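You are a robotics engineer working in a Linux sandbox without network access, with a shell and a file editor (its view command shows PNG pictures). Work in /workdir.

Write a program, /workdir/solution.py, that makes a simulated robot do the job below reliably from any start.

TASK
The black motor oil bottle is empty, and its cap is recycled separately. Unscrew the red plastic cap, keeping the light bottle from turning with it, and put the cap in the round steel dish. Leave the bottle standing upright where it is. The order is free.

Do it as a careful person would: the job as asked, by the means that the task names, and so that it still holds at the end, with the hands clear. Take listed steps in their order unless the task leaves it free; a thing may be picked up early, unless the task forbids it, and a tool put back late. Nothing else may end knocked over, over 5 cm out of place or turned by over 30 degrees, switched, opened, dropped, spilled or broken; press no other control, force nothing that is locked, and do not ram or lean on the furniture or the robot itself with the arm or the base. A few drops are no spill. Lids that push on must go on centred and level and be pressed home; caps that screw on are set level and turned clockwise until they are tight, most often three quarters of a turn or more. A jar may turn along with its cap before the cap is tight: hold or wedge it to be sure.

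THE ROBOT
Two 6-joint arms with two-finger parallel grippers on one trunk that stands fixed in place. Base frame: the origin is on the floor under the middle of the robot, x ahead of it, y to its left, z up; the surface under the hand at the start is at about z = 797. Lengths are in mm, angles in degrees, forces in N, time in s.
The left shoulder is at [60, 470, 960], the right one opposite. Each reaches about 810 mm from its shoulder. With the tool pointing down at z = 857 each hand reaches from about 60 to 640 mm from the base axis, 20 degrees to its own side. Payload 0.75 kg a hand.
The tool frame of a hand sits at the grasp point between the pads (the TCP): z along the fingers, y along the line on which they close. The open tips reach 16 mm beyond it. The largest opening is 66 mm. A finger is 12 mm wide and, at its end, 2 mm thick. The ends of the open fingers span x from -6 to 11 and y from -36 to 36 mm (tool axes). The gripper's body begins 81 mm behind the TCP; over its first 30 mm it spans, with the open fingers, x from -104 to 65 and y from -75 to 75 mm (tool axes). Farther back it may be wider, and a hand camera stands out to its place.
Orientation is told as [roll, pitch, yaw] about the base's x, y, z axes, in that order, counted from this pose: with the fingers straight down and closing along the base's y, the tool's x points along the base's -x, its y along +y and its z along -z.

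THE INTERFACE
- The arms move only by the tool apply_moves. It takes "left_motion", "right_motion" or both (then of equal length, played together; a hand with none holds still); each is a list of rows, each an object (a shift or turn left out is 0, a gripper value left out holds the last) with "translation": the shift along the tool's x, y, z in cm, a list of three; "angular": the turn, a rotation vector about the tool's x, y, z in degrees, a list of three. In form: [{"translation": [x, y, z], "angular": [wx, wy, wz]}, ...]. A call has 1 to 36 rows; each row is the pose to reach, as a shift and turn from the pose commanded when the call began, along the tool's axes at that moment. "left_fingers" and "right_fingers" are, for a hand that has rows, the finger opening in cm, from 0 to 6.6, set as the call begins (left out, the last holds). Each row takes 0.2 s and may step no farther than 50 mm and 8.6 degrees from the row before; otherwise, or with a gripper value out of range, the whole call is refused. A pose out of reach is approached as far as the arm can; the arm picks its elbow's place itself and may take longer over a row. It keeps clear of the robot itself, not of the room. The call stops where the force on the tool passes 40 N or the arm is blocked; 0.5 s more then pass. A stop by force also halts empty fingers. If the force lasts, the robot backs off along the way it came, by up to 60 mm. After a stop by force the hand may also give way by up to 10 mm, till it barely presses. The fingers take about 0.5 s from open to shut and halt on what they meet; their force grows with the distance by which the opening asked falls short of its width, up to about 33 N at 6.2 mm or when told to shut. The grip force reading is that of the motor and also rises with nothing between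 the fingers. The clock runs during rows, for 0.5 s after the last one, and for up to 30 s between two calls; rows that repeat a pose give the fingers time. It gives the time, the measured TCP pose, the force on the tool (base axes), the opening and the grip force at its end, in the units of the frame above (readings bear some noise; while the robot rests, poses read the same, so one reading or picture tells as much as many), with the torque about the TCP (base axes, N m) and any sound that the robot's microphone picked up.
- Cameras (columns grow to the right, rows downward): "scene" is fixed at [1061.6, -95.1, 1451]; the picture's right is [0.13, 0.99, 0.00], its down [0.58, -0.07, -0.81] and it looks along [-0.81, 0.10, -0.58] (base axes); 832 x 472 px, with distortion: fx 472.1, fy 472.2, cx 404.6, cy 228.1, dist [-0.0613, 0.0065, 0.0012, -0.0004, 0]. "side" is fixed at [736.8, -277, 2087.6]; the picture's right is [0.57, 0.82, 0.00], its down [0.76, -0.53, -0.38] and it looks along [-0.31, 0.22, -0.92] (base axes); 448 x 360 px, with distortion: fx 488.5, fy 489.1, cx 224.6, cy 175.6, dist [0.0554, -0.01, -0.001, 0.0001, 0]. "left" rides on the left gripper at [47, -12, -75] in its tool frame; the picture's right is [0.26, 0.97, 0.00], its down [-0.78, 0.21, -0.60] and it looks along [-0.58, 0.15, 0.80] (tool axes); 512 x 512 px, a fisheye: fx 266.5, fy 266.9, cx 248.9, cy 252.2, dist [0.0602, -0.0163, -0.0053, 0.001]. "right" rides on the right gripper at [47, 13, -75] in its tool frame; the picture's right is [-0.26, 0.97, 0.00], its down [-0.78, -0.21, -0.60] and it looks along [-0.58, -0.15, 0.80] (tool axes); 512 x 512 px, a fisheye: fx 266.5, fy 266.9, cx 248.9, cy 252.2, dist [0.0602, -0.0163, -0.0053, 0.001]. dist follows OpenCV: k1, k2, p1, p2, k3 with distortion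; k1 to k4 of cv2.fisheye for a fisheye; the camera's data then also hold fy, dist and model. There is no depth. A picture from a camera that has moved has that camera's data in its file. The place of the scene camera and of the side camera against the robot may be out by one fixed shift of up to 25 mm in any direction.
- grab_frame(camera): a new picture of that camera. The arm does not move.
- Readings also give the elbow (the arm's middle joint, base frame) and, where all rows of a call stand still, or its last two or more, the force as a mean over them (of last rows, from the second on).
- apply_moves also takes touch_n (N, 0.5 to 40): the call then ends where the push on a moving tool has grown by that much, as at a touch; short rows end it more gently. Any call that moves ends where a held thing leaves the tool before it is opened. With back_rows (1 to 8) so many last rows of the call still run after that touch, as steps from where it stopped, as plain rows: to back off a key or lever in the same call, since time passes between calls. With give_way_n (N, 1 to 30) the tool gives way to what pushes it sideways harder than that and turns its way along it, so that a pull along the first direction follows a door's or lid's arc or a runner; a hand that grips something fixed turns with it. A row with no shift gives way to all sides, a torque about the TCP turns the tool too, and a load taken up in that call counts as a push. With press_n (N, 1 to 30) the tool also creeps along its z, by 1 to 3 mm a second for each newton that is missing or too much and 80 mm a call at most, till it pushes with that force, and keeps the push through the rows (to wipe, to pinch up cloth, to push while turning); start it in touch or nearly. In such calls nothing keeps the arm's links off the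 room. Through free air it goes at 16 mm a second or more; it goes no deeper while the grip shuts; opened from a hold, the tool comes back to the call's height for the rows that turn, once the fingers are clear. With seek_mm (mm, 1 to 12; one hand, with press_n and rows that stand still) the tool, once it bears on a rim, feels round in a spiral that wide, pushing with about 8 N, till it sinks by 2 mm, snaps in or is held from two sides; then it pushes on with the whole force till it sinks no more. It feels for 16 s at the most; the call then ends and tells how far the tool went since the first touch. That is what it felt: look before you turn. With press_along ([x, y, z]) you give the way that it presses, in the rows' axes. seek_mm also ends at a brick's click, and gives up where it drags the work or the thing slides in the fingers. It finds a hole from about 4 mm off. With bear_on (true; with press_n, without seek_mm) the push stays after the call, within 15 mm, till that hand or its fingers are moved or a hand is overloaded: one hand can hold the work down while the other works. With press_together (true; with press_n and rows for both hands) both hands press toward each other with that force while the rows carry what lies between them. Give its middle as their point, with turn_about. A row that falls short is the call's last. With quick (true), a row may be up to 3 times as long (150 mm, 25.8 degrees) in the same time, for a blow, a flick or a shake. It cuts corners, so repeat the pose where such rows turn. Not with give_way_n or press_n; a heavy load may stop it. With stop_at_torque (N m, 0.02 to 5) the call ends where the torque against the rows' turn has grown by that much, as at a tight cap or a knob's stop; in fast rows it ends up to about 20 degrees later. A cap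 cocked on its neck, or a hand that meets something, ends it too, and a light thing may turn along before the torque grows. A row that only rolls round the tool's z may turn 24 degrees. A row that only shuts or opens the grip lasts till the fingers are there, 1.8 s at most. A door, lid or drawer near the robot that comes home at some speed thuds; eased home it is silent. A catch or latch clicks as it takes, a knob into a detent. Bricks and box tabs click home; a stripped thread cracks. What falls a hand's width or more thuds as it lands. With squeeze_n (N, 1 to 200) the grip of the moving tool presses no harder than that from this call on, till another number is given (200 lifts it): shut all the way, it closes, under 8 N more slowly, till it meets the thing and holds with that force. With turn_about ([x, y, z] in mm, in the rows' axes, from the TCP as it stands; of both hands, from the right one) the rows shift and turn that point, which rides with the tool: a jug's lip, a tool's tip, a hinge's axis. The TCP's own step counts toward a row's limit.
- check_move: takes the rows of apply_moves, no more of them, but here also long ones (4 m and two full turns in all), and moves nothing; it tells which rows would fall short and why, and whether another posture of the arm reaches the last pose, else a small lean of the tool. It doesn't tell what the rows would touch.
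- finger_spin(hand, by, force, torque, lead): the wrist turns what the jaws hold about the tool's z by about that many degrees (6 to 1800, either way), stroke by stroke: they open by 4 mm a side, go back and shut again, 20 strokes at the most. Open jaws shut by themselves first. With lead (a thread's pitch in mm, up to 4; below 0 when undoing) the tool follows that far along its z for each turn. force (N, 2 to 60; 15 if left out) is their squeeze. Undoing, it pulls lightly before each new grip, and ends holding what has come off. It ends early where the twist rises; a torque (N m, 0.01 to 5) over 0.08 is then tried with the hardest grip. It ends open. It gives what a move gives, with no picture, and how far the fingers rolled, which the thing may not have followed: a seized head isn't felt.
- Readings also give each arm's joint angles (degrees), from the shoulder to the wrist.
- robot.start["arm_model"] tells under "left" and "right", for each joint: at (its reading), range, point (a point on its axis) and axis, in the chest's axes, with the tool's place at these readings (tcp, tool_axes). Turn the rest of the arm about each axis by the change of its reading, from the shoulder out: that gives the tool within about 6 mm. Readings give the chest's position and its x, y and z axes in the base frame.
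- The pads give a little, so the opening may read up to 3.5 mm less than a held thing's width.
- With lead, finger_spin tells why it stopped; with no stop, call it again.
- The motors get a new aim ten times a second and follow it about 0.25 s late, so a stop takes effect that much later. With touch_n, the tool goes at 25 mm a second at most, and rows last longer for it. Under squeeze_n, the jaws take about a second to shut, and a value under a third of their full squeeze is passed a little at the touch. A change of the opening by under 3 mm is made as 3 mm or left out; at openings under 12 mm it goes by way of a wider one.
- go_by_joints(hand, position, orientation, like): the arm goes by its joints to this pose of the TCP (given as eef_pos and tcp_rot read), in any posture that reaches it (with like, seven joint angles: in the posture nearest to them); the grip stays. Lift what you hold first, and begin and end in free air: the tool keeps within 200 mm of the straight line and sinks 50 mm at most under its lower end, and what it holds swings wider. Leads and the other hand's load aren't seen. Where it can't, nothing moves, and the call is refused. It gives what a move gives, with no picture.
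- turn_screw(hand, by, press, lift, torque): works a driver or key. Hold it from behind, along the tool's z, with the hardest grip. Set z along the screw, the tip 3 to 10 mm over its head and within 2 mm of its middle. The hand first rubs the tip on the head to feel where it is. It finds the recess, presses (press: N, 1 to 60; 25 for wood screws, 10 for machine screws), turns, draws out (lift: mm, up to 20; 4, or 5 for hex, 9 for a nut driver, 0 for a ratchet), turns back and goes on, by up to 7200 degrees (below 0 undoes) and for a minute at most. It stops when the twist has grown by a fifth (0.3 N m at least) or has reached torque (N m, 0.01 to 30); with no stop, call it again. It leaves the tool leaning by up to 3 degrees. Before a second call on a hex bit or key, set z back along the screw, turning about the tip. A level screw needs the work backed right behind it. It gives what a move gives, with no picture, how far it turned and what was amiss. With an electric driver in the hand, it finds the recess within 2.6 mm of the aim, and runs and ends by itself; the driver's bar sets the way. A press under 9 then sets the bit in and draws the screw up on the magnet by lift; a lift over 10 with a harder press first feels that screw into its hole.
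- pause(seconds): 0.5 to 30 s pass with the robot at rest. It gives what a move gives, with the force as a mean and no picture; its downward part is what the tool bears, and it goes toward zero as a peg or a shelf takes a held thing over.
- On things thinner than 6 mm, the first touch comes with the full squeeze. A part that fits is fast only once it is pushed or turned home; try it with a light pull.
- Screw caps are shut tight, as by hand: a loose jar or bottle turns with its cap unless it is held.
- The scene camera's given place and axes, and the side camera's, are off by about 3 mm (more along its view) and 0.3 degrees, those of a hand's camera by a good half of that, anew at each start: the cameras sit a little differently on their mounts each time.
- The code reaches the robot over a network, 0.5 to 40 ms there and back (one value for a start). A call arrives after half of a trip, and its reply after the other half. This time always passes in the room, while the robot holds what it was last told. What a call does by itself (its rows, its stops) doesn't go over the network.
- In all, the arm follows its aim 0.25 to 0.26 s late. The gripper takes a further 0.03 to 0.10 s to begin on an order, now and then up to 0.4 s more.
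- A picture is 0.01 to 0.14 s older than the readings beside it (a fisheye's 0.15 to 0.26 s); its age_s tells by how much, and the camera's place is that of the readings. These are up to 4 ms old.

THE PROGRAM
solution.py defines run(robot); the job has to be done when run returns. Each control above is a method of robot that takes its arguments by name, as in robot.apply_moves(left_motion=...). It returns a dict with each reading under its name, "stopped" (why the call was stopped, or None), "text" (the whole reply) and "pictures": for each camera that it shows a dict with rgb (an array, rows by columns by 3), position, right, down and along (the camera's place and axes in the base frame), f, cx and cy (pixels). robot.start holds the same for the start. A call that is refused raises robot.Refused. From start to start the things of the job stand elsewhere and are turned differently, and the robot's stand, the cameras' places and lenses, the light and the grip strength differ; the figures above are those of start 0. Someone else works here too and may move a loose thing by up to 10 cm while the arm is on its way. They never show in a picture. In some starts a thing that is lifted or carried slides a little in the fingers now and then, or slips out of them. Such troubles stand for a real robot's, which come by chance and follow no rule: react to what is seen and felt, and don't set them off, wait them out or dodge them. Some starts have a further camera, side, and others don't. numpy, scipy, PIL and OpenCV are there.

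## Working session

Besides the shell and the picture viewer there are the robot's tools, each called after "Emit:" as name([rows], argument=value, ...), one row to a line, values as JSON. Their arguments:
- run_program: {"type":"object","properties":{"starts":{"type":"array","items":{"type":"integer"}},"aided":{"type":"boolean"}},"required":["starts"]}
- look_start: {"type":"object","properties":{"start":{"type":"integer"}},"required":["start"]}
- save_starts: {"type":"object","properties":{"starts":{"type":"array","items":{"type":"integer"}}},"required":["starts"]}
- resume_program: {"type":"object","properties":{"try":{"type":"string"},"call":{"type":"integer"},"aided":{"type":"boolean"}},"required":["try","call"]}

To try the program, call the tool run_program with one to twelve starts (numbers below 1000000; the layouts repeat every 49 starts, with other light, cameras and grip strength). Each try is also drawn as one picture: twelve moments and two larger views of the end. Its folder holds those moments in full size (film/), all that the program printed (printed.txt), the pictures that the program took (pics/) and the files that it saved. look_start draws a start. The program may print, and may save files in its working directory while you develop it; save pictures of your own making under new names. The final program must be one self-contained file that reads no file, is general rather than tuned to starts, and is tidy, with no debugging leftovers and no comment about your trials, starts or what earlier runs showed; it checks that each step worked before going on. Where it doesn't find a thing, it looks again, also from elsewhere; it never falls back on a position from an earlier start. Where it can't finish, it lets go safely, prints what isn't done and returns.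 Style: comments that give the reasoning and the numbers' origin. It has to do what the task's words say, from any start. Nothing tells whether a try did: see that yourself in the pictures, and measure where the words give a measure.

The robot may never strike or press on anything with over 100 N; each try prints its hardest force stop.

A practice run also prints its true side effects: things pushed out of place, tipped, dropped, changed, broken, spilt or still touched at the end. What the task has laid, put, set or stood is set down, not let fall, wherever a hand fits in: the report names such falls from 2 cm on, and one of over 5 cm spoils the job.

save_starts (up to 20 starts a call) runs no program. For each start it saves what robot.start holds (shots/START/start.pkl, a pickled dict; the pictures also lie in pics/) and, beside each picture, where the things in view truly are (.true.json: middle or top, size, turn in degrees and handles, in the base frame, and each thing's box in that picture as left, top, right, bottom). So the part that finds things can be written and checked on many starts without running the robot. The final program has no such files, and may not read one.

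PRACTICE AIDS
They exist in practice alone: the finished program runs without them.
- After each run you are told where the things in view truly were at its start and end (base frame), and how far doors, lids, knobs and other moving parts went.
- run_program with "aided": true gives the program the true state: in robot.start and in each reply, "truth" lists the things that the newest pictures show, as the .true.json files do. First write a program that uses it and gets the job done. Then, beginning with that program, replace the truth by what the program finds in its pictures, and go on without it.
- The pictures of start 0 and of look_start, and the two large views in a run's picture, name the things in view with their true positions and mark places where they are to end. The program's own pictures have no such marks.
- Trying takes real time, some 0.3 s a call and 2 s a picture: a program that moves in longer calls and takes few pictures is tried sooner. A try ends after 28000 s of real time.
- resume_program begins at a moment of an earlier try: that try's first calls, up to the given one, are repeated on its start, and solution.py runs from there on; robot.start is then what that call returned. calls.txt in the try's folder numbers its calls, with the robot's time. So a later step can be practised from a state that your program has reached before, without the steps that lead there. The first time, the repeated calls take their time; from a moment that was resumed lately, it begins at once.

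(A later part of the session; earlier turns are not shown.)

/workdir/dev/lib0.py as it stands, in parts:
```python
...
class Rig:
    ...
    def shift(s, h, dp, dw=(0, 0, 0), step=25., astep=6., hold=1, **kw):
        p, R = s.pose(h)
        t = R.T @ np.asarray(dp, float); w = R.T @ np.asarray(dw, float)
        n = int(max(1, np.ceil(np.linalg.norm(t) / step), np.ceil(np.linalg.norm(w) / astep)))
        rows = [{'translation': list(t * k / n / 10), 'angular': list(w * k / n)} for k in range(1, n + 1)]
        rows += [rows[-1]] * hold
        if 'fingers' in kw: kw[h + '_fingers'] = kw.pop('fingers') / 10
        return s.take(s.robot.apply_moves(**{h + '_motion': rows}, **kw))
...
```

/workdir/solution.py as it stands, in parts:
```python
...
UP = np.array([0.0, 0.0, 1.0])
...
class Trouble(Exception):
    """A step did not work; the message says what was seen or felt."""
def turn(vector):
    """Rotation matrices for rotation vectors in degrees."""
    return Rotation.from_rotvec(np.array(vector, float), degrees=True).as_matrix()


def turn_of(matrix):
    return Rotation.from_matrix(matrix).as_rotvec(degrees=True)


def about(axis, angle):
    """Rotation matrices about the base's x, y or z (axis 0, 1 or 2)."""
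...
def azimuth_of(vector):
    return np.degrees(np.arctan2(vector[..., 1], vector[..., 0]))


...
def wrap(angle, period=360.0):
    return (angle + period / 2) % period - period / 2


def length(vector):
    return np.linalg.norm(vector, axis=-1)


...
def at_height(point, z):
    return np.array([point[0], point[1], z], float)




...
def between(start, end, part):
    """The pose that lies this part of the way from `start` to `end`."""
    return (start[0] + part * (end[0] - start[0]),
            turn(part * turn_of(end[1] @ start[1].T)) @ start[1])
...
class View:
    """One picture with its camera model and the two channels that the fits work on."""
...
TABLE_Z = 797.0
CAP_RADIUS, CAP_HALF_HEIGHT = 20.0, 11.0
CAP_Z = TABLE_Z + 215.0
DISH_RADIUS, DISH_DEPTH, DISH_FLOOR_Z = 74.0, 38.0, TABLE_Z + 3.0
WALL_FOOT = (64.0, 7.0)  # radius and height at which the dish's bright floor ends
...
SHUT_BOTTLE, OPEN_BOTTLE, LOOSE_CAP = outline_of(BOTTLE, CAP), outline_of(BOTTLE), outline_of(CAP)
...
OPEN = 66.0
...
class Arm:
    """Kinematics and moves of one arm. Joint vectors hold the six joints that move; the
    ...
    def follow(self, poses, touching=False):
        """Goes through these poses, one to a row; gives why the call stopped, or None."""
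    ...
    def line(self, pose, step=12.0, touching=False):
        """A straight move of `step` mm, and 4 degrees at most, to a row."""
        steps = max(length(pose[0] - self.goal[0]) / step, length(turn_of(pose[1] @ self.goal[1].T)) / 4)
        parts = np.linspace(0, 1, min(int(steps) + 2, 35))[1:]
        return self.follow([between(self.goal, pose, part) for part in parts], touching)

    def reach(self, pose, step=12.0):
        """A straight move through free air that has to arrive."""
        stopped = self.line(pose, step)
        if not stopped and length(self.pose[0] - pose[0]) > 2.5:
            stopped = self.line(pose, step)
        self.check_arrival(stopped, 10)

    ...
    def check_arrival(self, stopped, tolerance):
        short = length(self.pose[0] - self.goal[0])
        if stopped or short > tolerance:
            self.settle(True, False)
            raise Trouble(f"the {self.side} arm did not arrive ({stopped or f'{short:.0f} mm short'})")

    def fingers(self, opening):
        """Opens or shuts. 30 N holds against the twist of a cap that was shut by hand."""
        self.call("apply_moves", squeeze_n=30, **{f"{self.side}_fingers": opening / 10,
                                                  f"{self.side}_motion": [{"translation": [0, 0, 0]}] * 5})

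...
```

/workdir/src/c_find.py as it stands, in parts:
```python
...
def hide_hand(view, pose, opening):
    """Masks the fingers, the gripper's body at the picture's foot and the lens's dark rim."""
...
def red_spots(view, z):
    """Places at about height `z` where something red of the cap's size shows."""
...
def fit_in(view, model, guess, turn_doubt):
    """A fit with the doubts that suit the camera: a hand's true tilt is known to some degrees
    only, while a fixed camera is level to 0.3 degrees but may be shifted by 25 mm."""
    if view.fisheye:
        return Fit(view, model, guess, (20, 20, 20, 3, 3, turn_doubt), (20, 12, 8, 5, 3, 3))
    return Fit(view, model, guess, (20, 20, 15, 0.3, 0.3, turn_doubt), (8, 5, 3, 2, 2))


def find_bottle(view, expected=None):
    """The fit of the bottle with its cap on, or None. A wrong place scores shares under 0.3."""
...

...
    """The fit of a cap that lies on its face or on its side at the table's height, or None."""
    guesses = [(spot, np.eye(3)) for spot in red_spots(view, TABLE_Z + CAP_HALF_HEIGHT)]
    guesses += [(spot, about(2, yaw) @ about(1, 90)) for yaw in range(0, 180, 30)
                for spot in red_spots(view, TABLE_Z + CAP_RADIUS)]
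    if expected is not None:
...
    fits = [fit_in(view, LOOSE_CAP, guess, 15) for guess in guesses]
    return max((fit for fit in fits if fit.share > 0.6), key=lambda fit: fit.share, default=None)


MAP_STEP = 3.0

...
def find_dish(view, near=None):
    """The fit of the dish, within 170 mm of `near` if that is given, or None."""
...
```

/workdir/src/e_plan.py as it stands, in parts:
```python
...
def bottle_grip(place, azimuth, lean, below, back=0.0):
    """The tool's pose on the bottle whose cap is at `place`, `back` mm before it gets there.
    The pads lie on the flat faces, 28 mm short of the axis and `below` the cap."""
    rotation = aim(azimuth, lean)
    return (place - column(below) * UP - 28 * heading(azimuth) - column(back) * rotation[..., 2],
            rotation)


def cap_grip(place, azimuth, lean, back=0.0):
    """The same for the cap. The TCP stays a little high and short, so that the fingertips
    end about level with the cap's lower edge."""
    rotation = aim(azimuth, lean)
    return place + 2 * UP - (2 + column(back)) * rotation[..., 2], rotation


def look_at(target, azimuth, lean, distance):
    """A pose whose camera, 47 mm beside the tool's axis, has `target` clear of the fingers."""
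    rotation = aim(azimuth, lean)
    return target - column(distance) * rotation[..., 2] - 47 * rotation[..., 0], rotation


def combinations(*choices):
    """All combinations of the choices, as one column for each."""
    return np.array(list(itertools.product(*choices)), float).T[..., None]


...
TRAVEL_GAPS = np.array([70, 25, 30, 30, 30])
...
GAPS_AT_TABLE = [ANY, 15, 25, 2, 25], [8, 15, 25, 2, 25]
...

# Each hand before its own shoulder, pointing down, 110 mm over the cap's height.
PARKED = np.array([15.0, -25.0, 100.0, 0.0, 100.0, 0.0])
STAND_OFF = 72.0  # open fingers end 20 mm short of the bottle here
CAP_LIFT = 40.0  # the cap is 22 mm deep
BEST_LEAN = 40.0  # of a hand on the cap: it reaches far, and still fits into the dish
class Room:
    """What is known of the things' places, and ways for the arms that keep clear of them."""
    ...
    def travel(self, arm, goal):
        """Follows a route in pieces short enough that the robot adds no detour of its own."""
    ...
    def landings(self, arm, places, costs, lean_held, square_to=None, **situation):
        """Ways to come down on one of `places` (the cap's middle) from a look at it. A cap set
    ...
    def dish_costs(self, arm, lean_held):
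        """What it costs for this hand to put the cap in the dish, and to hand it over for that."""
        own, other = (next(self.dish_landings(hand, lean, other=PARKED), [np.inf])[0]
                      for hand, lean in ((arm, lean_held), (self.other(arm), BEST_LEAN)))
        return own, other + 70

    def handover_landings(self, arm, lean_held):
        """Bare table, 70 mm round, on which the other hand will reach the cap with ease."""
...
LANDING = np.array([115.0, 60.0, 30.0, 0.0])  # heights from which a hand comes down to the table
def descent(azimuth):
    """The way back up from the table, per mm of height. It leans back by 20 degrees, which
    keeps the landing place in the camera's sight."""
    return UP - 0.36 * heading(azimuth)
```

```bash
cd /workdir; cat > src/f_job.py <<'E'


# ----------------------------------------------------------------------------------------
# The job
# ----------------------------------------------------------------------------------------

class Sighting(namedtuple("Sighting", "place yaw skew")):
    """A thing as one hand finds it. The hand truly points some degrees off its reading;
    `skew` turns the read direction into the true one. It shows in how far an upright thing
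    seems to lean, and holds for the present posture only."""

    @classmethod
    def of(cls, fit, arm):
        tcp, (place, rotation) = arm.pose[0], fit.pose
        skew = turn(np.degrees(np.cross(rotation[:, 2], UP)))
        return cls(tcp + skew @ (place - tcp), azimuth_of(skew @ rotation[:, 0]), skew)

    def seeming(self, arm):
        """The pose in which the thing should show to this hand's camera."""
        tcp = arm.pose[0]
        return tcp + (self.place - tcp) @ self.skew, self.skew.T @ about(2, self.yaw)

    def as_read(self, pose):
        """What the readings have to be for the hand to be truly in this pose."""
        return pose[0], self.skew.T @ pose[1]


# Postures from which the hand's camera overlooks the table, well above the bottle.
LOOKOUTS = [np.array([swing, 0.0, 70.0, 0.0, 95.0, 0.0]) for swing in (58, 30, 78)]
ON_BOTTLE, ON_TABLE, IN_DISH = "on the bottle", "on the table", "in the dish"


class Job:
    def __init__(self, robot):
        self.robot = robot
        readings = dict(robot.start)
        self.arms = [Arm(robot, side, readings) for side in ("left", "right")]
        self.room = Room(self.arms)
        self.cameras = [name for name in ("scene", "side") if name in robot.start["pictures"]]
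        self.hold = None  # (arm, where it took the bottle, its sighting) while the bottle is held
        self.carrier = None  # (arm, its lean with the cap level) while the free cap is held
        self.ways_out = {}  # for a hand that is in among the things: a place to back out to
        self.cap_was_off = False
        self.loose_cap = None
        self.bottle_stands = True

    # -- Looking -------------------------------------------------------------------------

    def fixed_views(self):
        return [View(self.robot.grab_frame(camera=name)["pictures"][name]) for name in self.cameras]

    def glance(self, views):
        """Notes the things that these views show; gives where the cap is, or None."""
        def surest(fits):
            return max(filter(None, fits), key=lambda fit: fit.support, default=None)

        dishes = [find_dish(view) for view in views]
        if surest(dishes):
            self.room.dish = at_height(surest(dishes).pose[0], DISH_FLOOR_Z)
        bottle = surest(find_bottle(view) for view in views)
        if bottle:
            self.room.bottle = at_height(bottle.pose[0], CAP_Z), azimuth_of(bottle.pose[1][:, 0])
            self.room.doubt = 25.0  # the fixed cameras' shift
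            return ON_BOTTLE
        if not self.cap_was_off or self.carrier:
            return None
        # Dish and cap are compared within one view, so that the camera's error drops out.
        for view, dish in zip(views, dishes):
            spots = red_spots(view, dish.pose[0][2] + CAP_HALF_HEIGHT) if dish else []
            if any(length((spot - dish.pose[0])[:2]) < WALL_FOOT[0] for spot in spots):
                return IN_DISH
        self.loose_cap = max(filter(None, map(find_loose_cap, views)), key=lambda fit: fit.share, default=None)
        return ON_TABLE if self.loose_cap else None

    def look_round(self):
        """Finds the dish and, unless it is in a hand, the cap: first with the fixed cameras,
        then also with each hand's camera from several places."""
        self.room.dish = None
        self.room.views = self.fixed_views()
        found = self.glance(self.room.views)
        for posture, arm in itertools.product(LOOKOUTS, reversed(self.arms)):
            if self.room.dish is not None and (found or self.carrier):
                break
            if not (self.carrier and arm is self.carrier[0]):
                self.room.travel(arm, posture)
                found = self.glance(self.fixed_views() + [arm.view()]) or found
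                self.room.travel(arm, PARKED)
        if self.room.dish is None or not (found or self.carrier):
            raise Trouble(f"the {'dish' if self.room.dish is None else 'cap'} is not to be seen")
        return found

    def sight_bottle(self, arm, expected, tolerance=25.0):
        """Looks at the shut bottle with this hand; it has to be where it was expected."""
        fit = find_bottle(arm.view(), expected.seeming(arm))
        if fit is None:
            raise Trouble(f"the {arm.side} hand does not see the bottle")
        seen = Sighting.of(fit, arm)
        seen = seen._replace(yaw=expected.yaw + wrap(seen.yaw - expected.yaw, 180))
        if not self.hold:
            self.room.bottle, self.room.doubt = (at_height(seen.place, CAP_Z), seen.yaw), 0.0
        if length(seen.place - expected.place) > tolerance:
            raise Trouble("the bottle is not where it was")
        return seen

    # -- Holding the bottle --------------------------------------------------------------

    def survey(self, arm, azimuth):
        """A close look, with the whole hand above the cap's height in case the bottle has been
        moved, and from about the side on which the hand will then come down."""
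        place, yaw = self.room.bottle
        turned, lean = combinations(np.arange(-180, 180, 20), (50, 38, 26))
        paths = look_at(place - 97 * UP, azimuth + turned, lean, 122 / np.cos(np.radians(lean)))
        costs = 0.5 * np.abs(turned) + (50 - lean)
        for _, _, joints in itertools.islice(self.room.ways(arm, paths, costs, GAPS_TO_LOOK), 0, 9, 4):
            self.room.travel(arm, joints[0])
            try:
                return self.sight_bottle(arm, Sighting(place, yaw, np.eye(3)), 45.0)
            except Trouble as trouble:
                print(f"Looking again: {trouble}.")
                if self.room.bottle[0] is not place:
                    break
        raise Trouble("the bottle has to be found anew")

    def choose_plan(self):
        """Plans from the fixed cameras, then again after a close look by the hand that is to
        hold, since what the arms can reach turns on a centimetre or two."""
        plan, surveyor = self.room.plan(), None
        for _ in range(2):
            nearest = min(self.arms, key=lambda arm: length(self.room.bottle[0] - arm.shoulder))
            arm = plan.holder if plan else nearest
            if arm is surveyor:
                break
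            if surveyor:
                self.room.travel(surveyor, PARKED)
            self.survey(arm, plan.hold[0] if plan else azimuth_of(self.room.bottle[0] - arm.shoulder))
            plan, surveyor = self.room.plan(), arm
        if plan is None:
            raise Trouble("the arms cannot both reach the bottle as it stands")
        self.room.travel(plan.capper, PARKED)
        return plan

    def take_bottle(self, plan):
        arm, (azimuth, lean, below) = plan.holder, plan.hold
        self.room.travel(arm, plan.hold_joints)
        self.ways_out[arm] = arm.goal[0]
        seen = Sighting(self.room.bottle[0], azimuth, np.eye(3))

        def grip(back):
            return seen.as_read(bottle_grip(seen.place, seen.yaw, lean, below, back))

        # The fingers have 5 mm to spare on either side. They are lined up 40 mm before the
        # grip, at the bottle's rounded edge, and only then go in.
        for _ in range(5):
            seen = self.sight_bottle(arm, seen)
            if abs(seen.yaw - azimuth) > 15:
                raise Trouble("the bottle has been turned")
            self.ways_out[arm] = grip(STAND_OFF)[0]
            off = (grip(40)[0] - arm.pose[0]) @ arm.pose[1]
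            if abs(off[1]) < 2 and length(off) < 6 and length(turn_of(grip(0)[1] @ arm.pose[1].T)) < 3:
                break
            if abs(off[1]) > 7:
                arm.reach(grip(STAND_OFF))
            else:
                arm.reach(grip(40), 8)
        else:
            raise Trouble("the fingers do not line up with the bottle")
        arm.reach(grip(0), 6)
        self.hold = arm, arm.goal, seen
        arm.fingers(0)
        self.check_hold()
        if plan.shift.any():
            self.move_bottle(arm.goal[0] + plan.shift)
            self.check_hold()

    def check_hold(self):
        """The pads read 55 mm on the flat faces; more means that the bottle is askew in them."""
        opening = self.hold[0].opening
        if not 50 < opening < 59:
            raise Trouble(f"the bottle is not held squarely (opening {opening:.0f} mm)")

    def move_bottle(self, position):
        """Carries the held bottle, just clear of the table, till the TCP is at `position`."""
        arm, (taken_at, rotation), seen = self.hold
        for target, step in ((arm.goal[0] + 8 * UP, 3), (position + 8 * UP, 7), (position, 2)):
            arm.check_arrival(arm.line((target, rotation), step, touching=True), 12)
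        self.room.bottle = at_height(seen.place + position - taken_at, CAP_Z), seen.yaw

    def release_bottle(self):
        arm, (position, rotation), seen = self.hold
        try:
            if length(arm.goal[0] - position) > 10 and 45 < arm.opening < 64:
                self.move_bottle(position)
            # The pulls on the cap may have left it hanging a little, so it is seated first.
            arm.line((arm.goal[0] - 2 * UP, rotation), 2, touching=True)
        finally:
            self.hold = None
            arm.fingers(OPEN)
            self.ways_out[arm] += arm.goal[0] - position
        self.back_out(arm)
        expected = seen._replace(place=at_height(self.room.bottle[0], seen.place[2]))
        fit = fit_in(arm.view(), OPEN_BOTTLE, expected.seeming(arm), 5)
        self.bottle_stands = fit.share > 0.4

    # -- Unscrewing ----------------------------------------------------------------------

    def unscrew(self, plan):
        arm, ((first, last), lean) = plan.capper, plan.stroke
        self.room.travel(arm, plan.stroke_joints)
        self.ways_out[arm] = arm.goal[0]
        end = self.sight_bottle(arm, Sighting(*self.room.bottle, np.eye(3)), 35.0)
        arm.reach(end.as_read(cap_grip(end.place, last, lean, 30)))
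        end = self.sight_bottle(arm, end)
        arm.reach(end.as_read(cap_grip(end.place, last, lean)), 8)
        self.ways_out[arm] = arm.goal[0] + CAP_LIFT * UP

        def arc():
            """Anticlockwise from above, 5 degrees to a row. The hand's error changes along
            the way, so it is blended between the sightings at the two ends."""
            parts = np.linspace(0, 1, int((last - first) / 5) + 1)
            return [between(*(seen.as_read(cap_grip(seen.place, azimuth, lean)) for seen in (start, end)), part)
                    for part, azimuth in zip(parts, first + parts * (last - first))]

        start = None
        for _ in range(int(1440 / (last - first))):  # no cap's thread is longer than four turns
            end = self.sight_bottle(arm, end)
            start = start or end
            arm.check_arrival(arm.follow(arc()[::-1]), 10)
            start = self.sight_bottle(arm, start)
            arm.reach(arc()[0])
            arm.fingers(0)
            if not self.has_cap(arm):
                raise Trouble(f"the fingers missed the cap (opening {arm.opening:.0f} mm)")
            stopped = arm.follow(arc()[1:], touching=True)
            # A free cap would fall from opened fingers, so the pull comes before all else.
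            if self.comes_off(arm, plan.holder):
                self.carrier, self.cap_was_off = (arm, lean), True
                self.back_out(arm)
                return
            arm.fingers(OPEN)
            self.check_hold()
            if stopped:
                raise Trouble(f"a stroke was stopped ({stopped})")
        raise Trouble("the cap turns but does not come off")

    @staticmethod
    def has_cap(arm):
        """The pads read 38 mm across the cap, and 21 mm from face to face."""
        return 17 < arm.opening < 46

    def comes_off(self, arm, holder):
        """A light pull; the arms give 1 mm to a newton. While the thread holds, both hands
        rise alike. A free cap lets them part by most of the pull."""
        position, rotation = arm.goal
        apart = arm.pose[0][2] - holder.pose[0][2]
        for pull, least in ((13, 5), (24, 15)):
            arm.line((position + pull * UP, rotation), 4, touching=True)
            if arm.pose[0][2] - holder.pose[0][2] - apart < least:
                arm.line((position, rotation), 6, touching=True)
                return False
        self.check_hold()
        return True

    # -- Carrying the cap ----------------------------------------------------------------

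    def pick_up(self):
        """Takes the cap from the table, with the hand that has the easier way on to the dish."""
        place, rotation = self.loose_cap.pose
        on_side = abs(rotation[2, 2]) < 0.7
        place = at_height(place, TABLE_Z + (CAP_RADIUS if on_side else CAP_HALF_HEIGHT))
        square_to = azimuth_of(rotation[:, 2]) if on_side else None
        ways = [(way[0] + min(*self.room.dish_costs(arm, way[1][2]), 500), arm, way) for arm in self.arms
                for way in itertools.islice(self.room.landings(arm, place[None], np.zeros(1), BEST_LEAN, square_to), 1)]
        if not ways:
            raise Trouble("the cap lies where no hand can take it")
        _, arm, (_, (_, azimuth, lean), joints) = min(ways, key=lambda way: way[0])
        self.room.travel(arm, joints[0])
        self.ways_out[arm] = arm.goal[0]
        # The cap is too small to show the hand's tilt, so the error is halved look by look.
        for height in (60, 28, 0):
            fit = find_loose_cap(arm.view(), (place, rotation))
            if fit is None or length(fit.pose[0] - place) > 45:
                raise Trouble("the cap is not where it lay")
            place, rotation = fit.pose
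            place = at_height(place, np.clip(place[2], TABLE_Z + 5, TABLE_Z + 30))
            pose = cap_grip(place + height * descent(azimuth), azimuth, lean)
            arm.check_arrival(arm.line(pose, 8, touching=not height), 10)
        arm.fingers(0)
        if not self.has_cap(arm):
            raise Trouble("the fingers missed the cap")
        self.carrier = arm, lean
        self.back_out(arm)

    def deliver(self):
        """Sets the held cap in the dish, or else on the table for the other hand."""
        arm, lean_held = self.carrier
        own, handed_over = self.room.dish_costs(arm, lean_held)
        if min(own, handed_over) == np.inf:
            raise Trouble("no hand reaches into the dish")
        seen = Sighting(self.room.dish, 0.0, np.eye(3))
        for _ in range(4):
            ways = self.room.dish_landings if own <= handed_over else self.room.handover_landings
            way = next(ways(arm, lean_held), None)
            if way is None:
                raise Trouble("there is no clear way to set the cap down")
            _, (place, azimuth, lean), joints = way
            self.room.travel(arm, joints[0])
            if own > handed_over:
                break
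            fit = find_dish(arm.view(), self.room.dish)
            expected = self.room.dish
            if fit is None:
                self.glance(self.fixed_views())
                if length(self.room.dish - expected) < 25:
                    raise Trouble("the hand does not see the dish")
                continue
            seen = Sighting.of(fit, arm)
            self.room.dish = at_height(seen.place, DISH_FLOOR_Z)
            if length(self.room.dish - expected) < 8:
                place = place + self.room.dish - expected + np.clip(seen.place[2] - DISH_FLOOR_Z, -8, 8) * UP
                break
        else:
            raise Trouble("the dish does not stay in one place")
        self.set_down(arm, seen.as_read(cap_grip(place, azimuth, lean)), descent(azimuth))

    def set_down(self, arm, pose, way_up):
        """Lowers the cap till the soft arm lags behind its command, which shows the touch."""
        self.ways_out[arm] = pose[0] + LANDING[0] * way_up
        arm.reach((pose[0] + 22 * way_up, pose[1]))
        if not self.has_cap(arm):
            raise Trouble("the cap has slipped out")
        free_lag = arm.pose[0][2] - arm.goal[0][2]
        for deeper in (0, 4, 8, 12):
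            stopped = arm.line((pose[0] - deeper * UP, pose[1]), 4, touching=True)
            if stopped or arm.pose[0][2] - arm.goal[0][2] - free_lag > 3:
                break
        if arm.pose[0][2] > pose[0][2] + 14:
            raise Trouble("the hand met something on its way down")
        self.carrier = None
        arm.fingers(54)
        self.back_out(arm)

    # -- The whole -----------------------------------------------------------------------

    def back_out(self, arm):
        if arm in self.ways_out:
            arm.check_arrival(arm.line((self.ways_out.pop(arm), arm.goal[1]), 8), 15)

    def withdraw(self):
        """Lets go of all but the free cap and parks both hands, the holding one last."""
        for arm in sorted(self.arms, key=lambda arm: bool(self.hold) and arm is self.hold[0]):
            if self.hold and arm is self.hold[0]:
                self.release_bottle()
            if self.carrier and arm is self.carrier[0]:
                arm.fingers(0)
                if not self.has_cap(arm):
                    print("The cap has slipped out of the fingers.")
                    self.carrier = None
            empty = not (self.carrier and arm is self.carrier[0])
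            if empty and arm.opening < 50:
                arm.fingers(OPEN)
            self.back_out(arm)
            self.room.travel(arm, PARKED)
            if empty and arm.opening < OPEN - 3:
                arm.fingers(OPEN)

    def round_of_work(self):
        """From parked arms and a fresh look to the cap's next resting place. True when done."""
        self.withdraw()
        where = self.look_round()
        if where == IN_DISH:
            return True
        if not self.carrier and where == ON_BOTTLE:
            plan = self.choose_plan()
            self.take_bottle(plan)
            self.unscrew(plan)
        elif not self.carrier:
            self.pick_up()
        self.deliver()
        return False

    def give_up(self):
        """Sets a cap that is still held on the bare table, and takes the hands away."""
        try:
            if self.carrier and self.room.dish is not None:
                arm, lean_held = self.carrier
                for _, (place, azimuth, lean), joints in itertools.islice(self.room.handover_landings(arm, lean_held), 1):
                    self.room.travel(arm, joints[0])
                    self.set_down(arm, cap_grip(place, azimuth, lean), descent(azimuth))
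            self.withdraw()
        except Trouble as trouble:
            print(f"The hands could not be taken clear: {trouble}.")


def run(robot):
    job = Job(robot)
    # Two rounds do it, three with a handover; the rest are for things moved or slipped.
    for _ in range(10):
        try:
            if job.round_of_work():
                print("The cap lies in the dish." if job.bottle_stands else
                      "The cap lies in the dish, but the bottle was not seen standing in its place.")
                return
        except Trouble as trouble:
            print(f"Starting afresh: {trouble}.")
            job.glance(job.fixed_views())  # the way back has to clear a bottle that was moved
    job.give_up()
    print("Not done: the cap is " + ("off the bottle but not in the dish." if job.cap_was_off
                                     else "still on the bottle."))
E
python - <<'E'
s=open('/workdir/src/e_plan.py').read()
s=s.replace("GAPS_IN_AIR = TRAVEL_GAPS, TRAVEL_GAPS\n","GAPS_TO_LOOK = [70, 25, 15, 30, 30], [70, 25, 15, 30, 30]\n")
open('/workdir/src/e_plan.py','w').write(s)
s=open('/workdir/src/c_find.py').read()
a=s.index('def find_loose_cap'); b=s.index('MAP_STEP')
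s=s[:a]+'''def find_loose_cap(view, expected=None):
    """The fit of a cap that lies on its face or on its side at the table's height, or None."""
    guesses = [(spot, np.eye(3)) for spot in red_spots(view, TABLE_Z + CAP_HALF_HEIGHT)]
    guesses += [(spot, about(2, yaw) @ about(1, 90)) for yaw in range(0, 180, 30)
                for spot in red_spots(view, TABLE_Z + CAP_RADIUS)]
    if expected is not None:
        guesses = [expected] + [guess for guess in guesses if length(guess[0] - expected[0]) < 80]
    fits = [fit_in(view, LOOSE_CAP, guess, 15) for guess in guesses]
    return max((fit for fit in fits if fit.share > 0.6), key=lambda fit: fit.share, default=None)


'''+s[b:]
open('/workdir/src/c_find.py','w').write(s)
E
cat > dev/tail.py <<'E'


# ---- development trace ----
import functools, pickle, sys, traceback
np.set_printoptions(precision=1, suppress=True, linewidth=220)
_LOG = []
_S = {}
def _truth(tag=''):
    job = _S['job']
    if 'truth' not in job.robot.start: return
    T = {t['name']: t for t in job.robot.grab_frame(camera='side')['truth']}
    print('      truth', tag, *['%s %s y%s t%s |' % (n[:3], T[n]['centre'], T[n].get('yaw'), T[n].get('tilt')) for n in ('motor oil bottle', 'lid', 'steel parts dish') if n in T])
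def _wrap(cls, name, after=None, before=None):
    f = getattr(cls, name)
    @functools.wraps(f)
    def g(self, *a, **k):
        if before: before(self, *a, **k)
        r = f(self, *a, **k)
        if after: after(self, r, *a, **k)
        return r
    setattr(cls, name, g)
def _rep(arm, r, tag):
    p, R = arm.pose
    if VERBOSE or r: print('  t%.0f %s %-6s at' % (arm.readings['time'], arm.side[0], tag), p, 'e', p - arm.goal[0], turn_of(R @ arm.goal[1].T), 'F %.0f' % length(np.array(arm.readings[arm.side + '_wrist_force'])), 'q4 %.0f' % arm.joints[2], 'w', arm.opening, r or '')
VERBOSE = True
_wrap(Job, '__init__', lambda s, r, *a: _S.update(job=s))
_wrap(Arm, 'follow', lambda s, r, *a, **k: _rep(s, r, 'follow'))
_wrap(Room, 'travel', lambda s, r, arm, q: _rep(arm, None, 'travel'))
_wrap(Arm, 'fingers', lambda s, r, w: (_rep(s, None, 'fing%d' % w), _truth()))
_wrap(Room, 'plan', lambda s, p: print('PLAN', p and ('%.0f' % p.cost, p.holder.side, np.array(p.hold), p.shift, p.stroke[0], float(p.stroke[1]))))
_wrap(Job, 'glance', lambda s, r, v: print('GLANCE t%.0f' % s.arms[0].readings['time'], r, s.room.bottle and (s.room.bottle[0], '%.0f' % s.room.bottle[1]), s.room.dish, s.loose_cap and s.loose_cap.pose[0]))
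_wrap(Job, 'release_bottle', lambda s, r: (print('RELEASED', s.bottle_stands), _truth()))
_wrap(Job, 'comes_off', lambda s, r, a, h: print('PULL', r))
_wrap(Job, 'set_down', None, lambda s, a, p, w: print('SETDOWN', p[0]))
_wrap(Job, 'withdraw', lambda s, r: _truth('parked'))
def _view(arm):
    pic = arm.robot.grab_frame(camera=arm.side)['pictures'][arm.side]
    view = View(pic); hide_hand(view, arm.pose, arm.opening)
    _LOG.append(dict(side=arm.side, pic={k: v for k, v in pic.items() if k != 'rgb'}, jpg=cv2.imencode('.png', np.asarray(pic['rgb']))[1], pose=arm.pose, opening=arm.opening, t=arm.readings['time'], fits=[]))
    view.entry = _LOG[-1]
    return view
Arm.view = _view
def _finder(name, model):
    f = globals()[name]
    def g(view, *a):
        r = f(view, *a)
        if hasattr(view, 'entry'):
            view.entry['fits'].append((name, a, r and (r.pose, r.share, r.cap_share, r.support)))
            print('   #%d %s' % (len(_LOG) - 1, name), r and (r.pose[0], 'yaw %.1f' % azimuth_of(r.pose[1][:, 0]), 'tilt', np.degrees(r.pose[1][:2, 2]), 's %.2f %.2f n %.0f' % (r.share, r.cap_share, r.support), 'lev', Sighting.of(r, [x for x in _S['job'].arms if x.side == view.entry['side']][0]).place))
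        return r
    globals()[name] = g
for _n in ('find_bottle', 'find_dish', 'find_loose_cap'): _finder(_n, None)
_run = run
def run(robot):
    try: _run(robot)
    except Exception: traceback.print_exc(file=sys.stdout)
    pickle.dump(_LOG, open('views.pkl', 'wb'))
E
cat > dev/mk.sh <<'E'
#!/bin/bash
cd /workdir; cat src/[a-f]_*.py > solution.py
for f in "$@"; do cat dev/$f.py >> solution.py; done
python -c "import ast;ast.parse(open('solution.py').read())"; wc -l solution.py
E
chmod +x dev/mk.sh; dev/mk.sh tail
```

```text
1346 solution.py
```

Emit:
run_program(starts=[0], aided=true)

```text
start 0: the program ran to its end; ended at 272 s after 275 calls; force stops 0; side effects: none; picture: runs/009_start0/film.png
truly, at the start (base frame, mm): motor oil bottle middle [384.0, 64.0, 908.0], turned 136.0 degrees; lid middle [384.0, 64.0, 1012.0], turned 136.0 degrees; steel parts dish middle [578.0, -24.0, 818.0], turned -167.0 degrees
truly, at the end (base frame, mm): motor oil bottle middle [386.0, 63.0, 908.0], turned 136.0 degrees; lid middle [303.0, -99.0, 808.0], turned 74.0 degrees; steel parts dish middle [563.0, -32.0, 818.0], turned -166.0 degrees
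truly, parts that move: flashlight button slides from 0 (shut) to 2 (open) mm: -0 at the start, -0 to -0 on the way, -0 at the end
ot [386.0, 63.0, 908.0] y136.0 t0 | lid [534.0, -60.0, 919.0] y18.0 t2 | ste [578.0, -24.0, 818.0] y-167.0 t0 |
  t244 r travel at [ 287.7 -408.9 1135.5] e [ 0.9  0.3 -0.4] [0.1 0.  0.2] F 7 q4 100 w 37.6 
      truth parked mot [386.0, 63.0, 908.0] y136.0 t0 | lid [279.0, -411.0, 1127.0] y-11.0 t34 | ste [578.0, -24.0, 818.0] y-167.0 t0 |
GLANCE t244 None (array([ 384.8,   66.9, 1012. ]), '318') [566.5 -30.4 800. ] None
  t247 r travel at [534.1 -59.7 930. ] e [-0.2 -1.3  0.5] [-0.3  0.4 -0.3] F 19 q4 75 w 37.4 
   #35 find_dish (array([582.6,  -6.4, 797.5]), 'yaw 0.0', 'tilt', array([ 0.6, -2.1]), 's 0.50 0.00 n 55', 'lev', array([584. , -11.2, 796.2]))
  t248 r travel at [544.3 -47.2 930.1] e [-0.1 -1.3  0.6] [ 0.1 -0.1 -0.2] F 22 q4 70 w 37.4 
   #36 find_dish (array([579.1, -15.2, 800.5]), 'yaw 0.0', 'tilt', array([ 1.3, -1.3]), 's 0.63 0.00 n 70', 'lev', array([582. , -18.2, 800.6]))
SETDOWN [573.6 -25.6 815.1]
  t251 r follow at [565.8 -30.2 836.8] e [-1.8  0.6 -0.3] [-0.   0.1  0.1] F 21 q4 64 w 37.4 
  t253 r follow at [578.7 -20.9 834.9] e [ 5.1  4.7 19.8] [ 1.4 -1.3  0. ] F 25 q4 59 w 37.4 
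Starting afresh: the hand met something on its way down.
GLANCE t253 None (array([ 384.8,   66.9, 1012. ]), '318') [566.9 -30.8 800. ] None
  t256 r travel at [ 307.  -143.   925.7] e [ 1.8 -0.6 -0.8] [-0.4 -0.3 -0.2] F 15 q4 120 w 37.4 
SETDOWN [ 300.2 -101.3  811.5]
  t258 r follow at [ 300.5 -108.6  835.3] e [-0.6  0.5  1.8] [ 0.1 -0.3  0. ] F 10 q4 121 w 37.4 
  t260 r follow at [302.  -99.8 819.3] e [1.8 1.5 7.8] [ 1.2  0.1 -0.5] F 24 q4 120 w 37.4 
  t262 r fing54 at [ 301.  -100.4  814.1] e [0.8 0.9 2.6] [ 0.6  0.1 -0.3] F 17 q4 120 w 53.9 
      truth  mot [386.0, 63.0, 908.0] y136.0 t0 | lid [303.0, -99.0, 808.0] y74.0 t0 | ste [563.0, -32.0, 818.0] y-166.0 t0 |
  t266 r follow at [ 304.3 -142.9  922.8] e [-0.9 -0.5 -3.7] [-0.2  0.2  0.3] F 9 q4 121 w 53.5 
  t266 l travel at [ 287.7  410.1 1137.7] e [0.9 0.9 1.8] [ 0.  -0.2  0. ] F 1 q4 99 w 66.0 
  t270 r travel at [ 286.7 -409.  1135. ] e [-0.1  0.2 -0.9] [ 0.1 -0.1  0.1] F 13 q4 100 w 53.5 
  t272 r fing66 at [ 287.2 -409.9 1135.9] e [ 0.4 -0.7 -0. ] [-0.1 -0.  -0.3] F 12 q4 100 w 65.5 
      truth  mot [386.0, 63.0, 908.0] y136.0 t0 | lid [303.0, -99.0, 808.0] y74.0 t0 | ste [563.0, -32.0, 818.0] y-166.0 t0 |
      truth parked mot [386.0, 63.0, 908.0] y136.0 t0 | lid [303.0, -99.0, 808.0] y74.0 t0 | ste [563.0, -32.0, 818.0] y-166.0 t0 |
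Not done: the cap is off the bottle but not in the dish.
```

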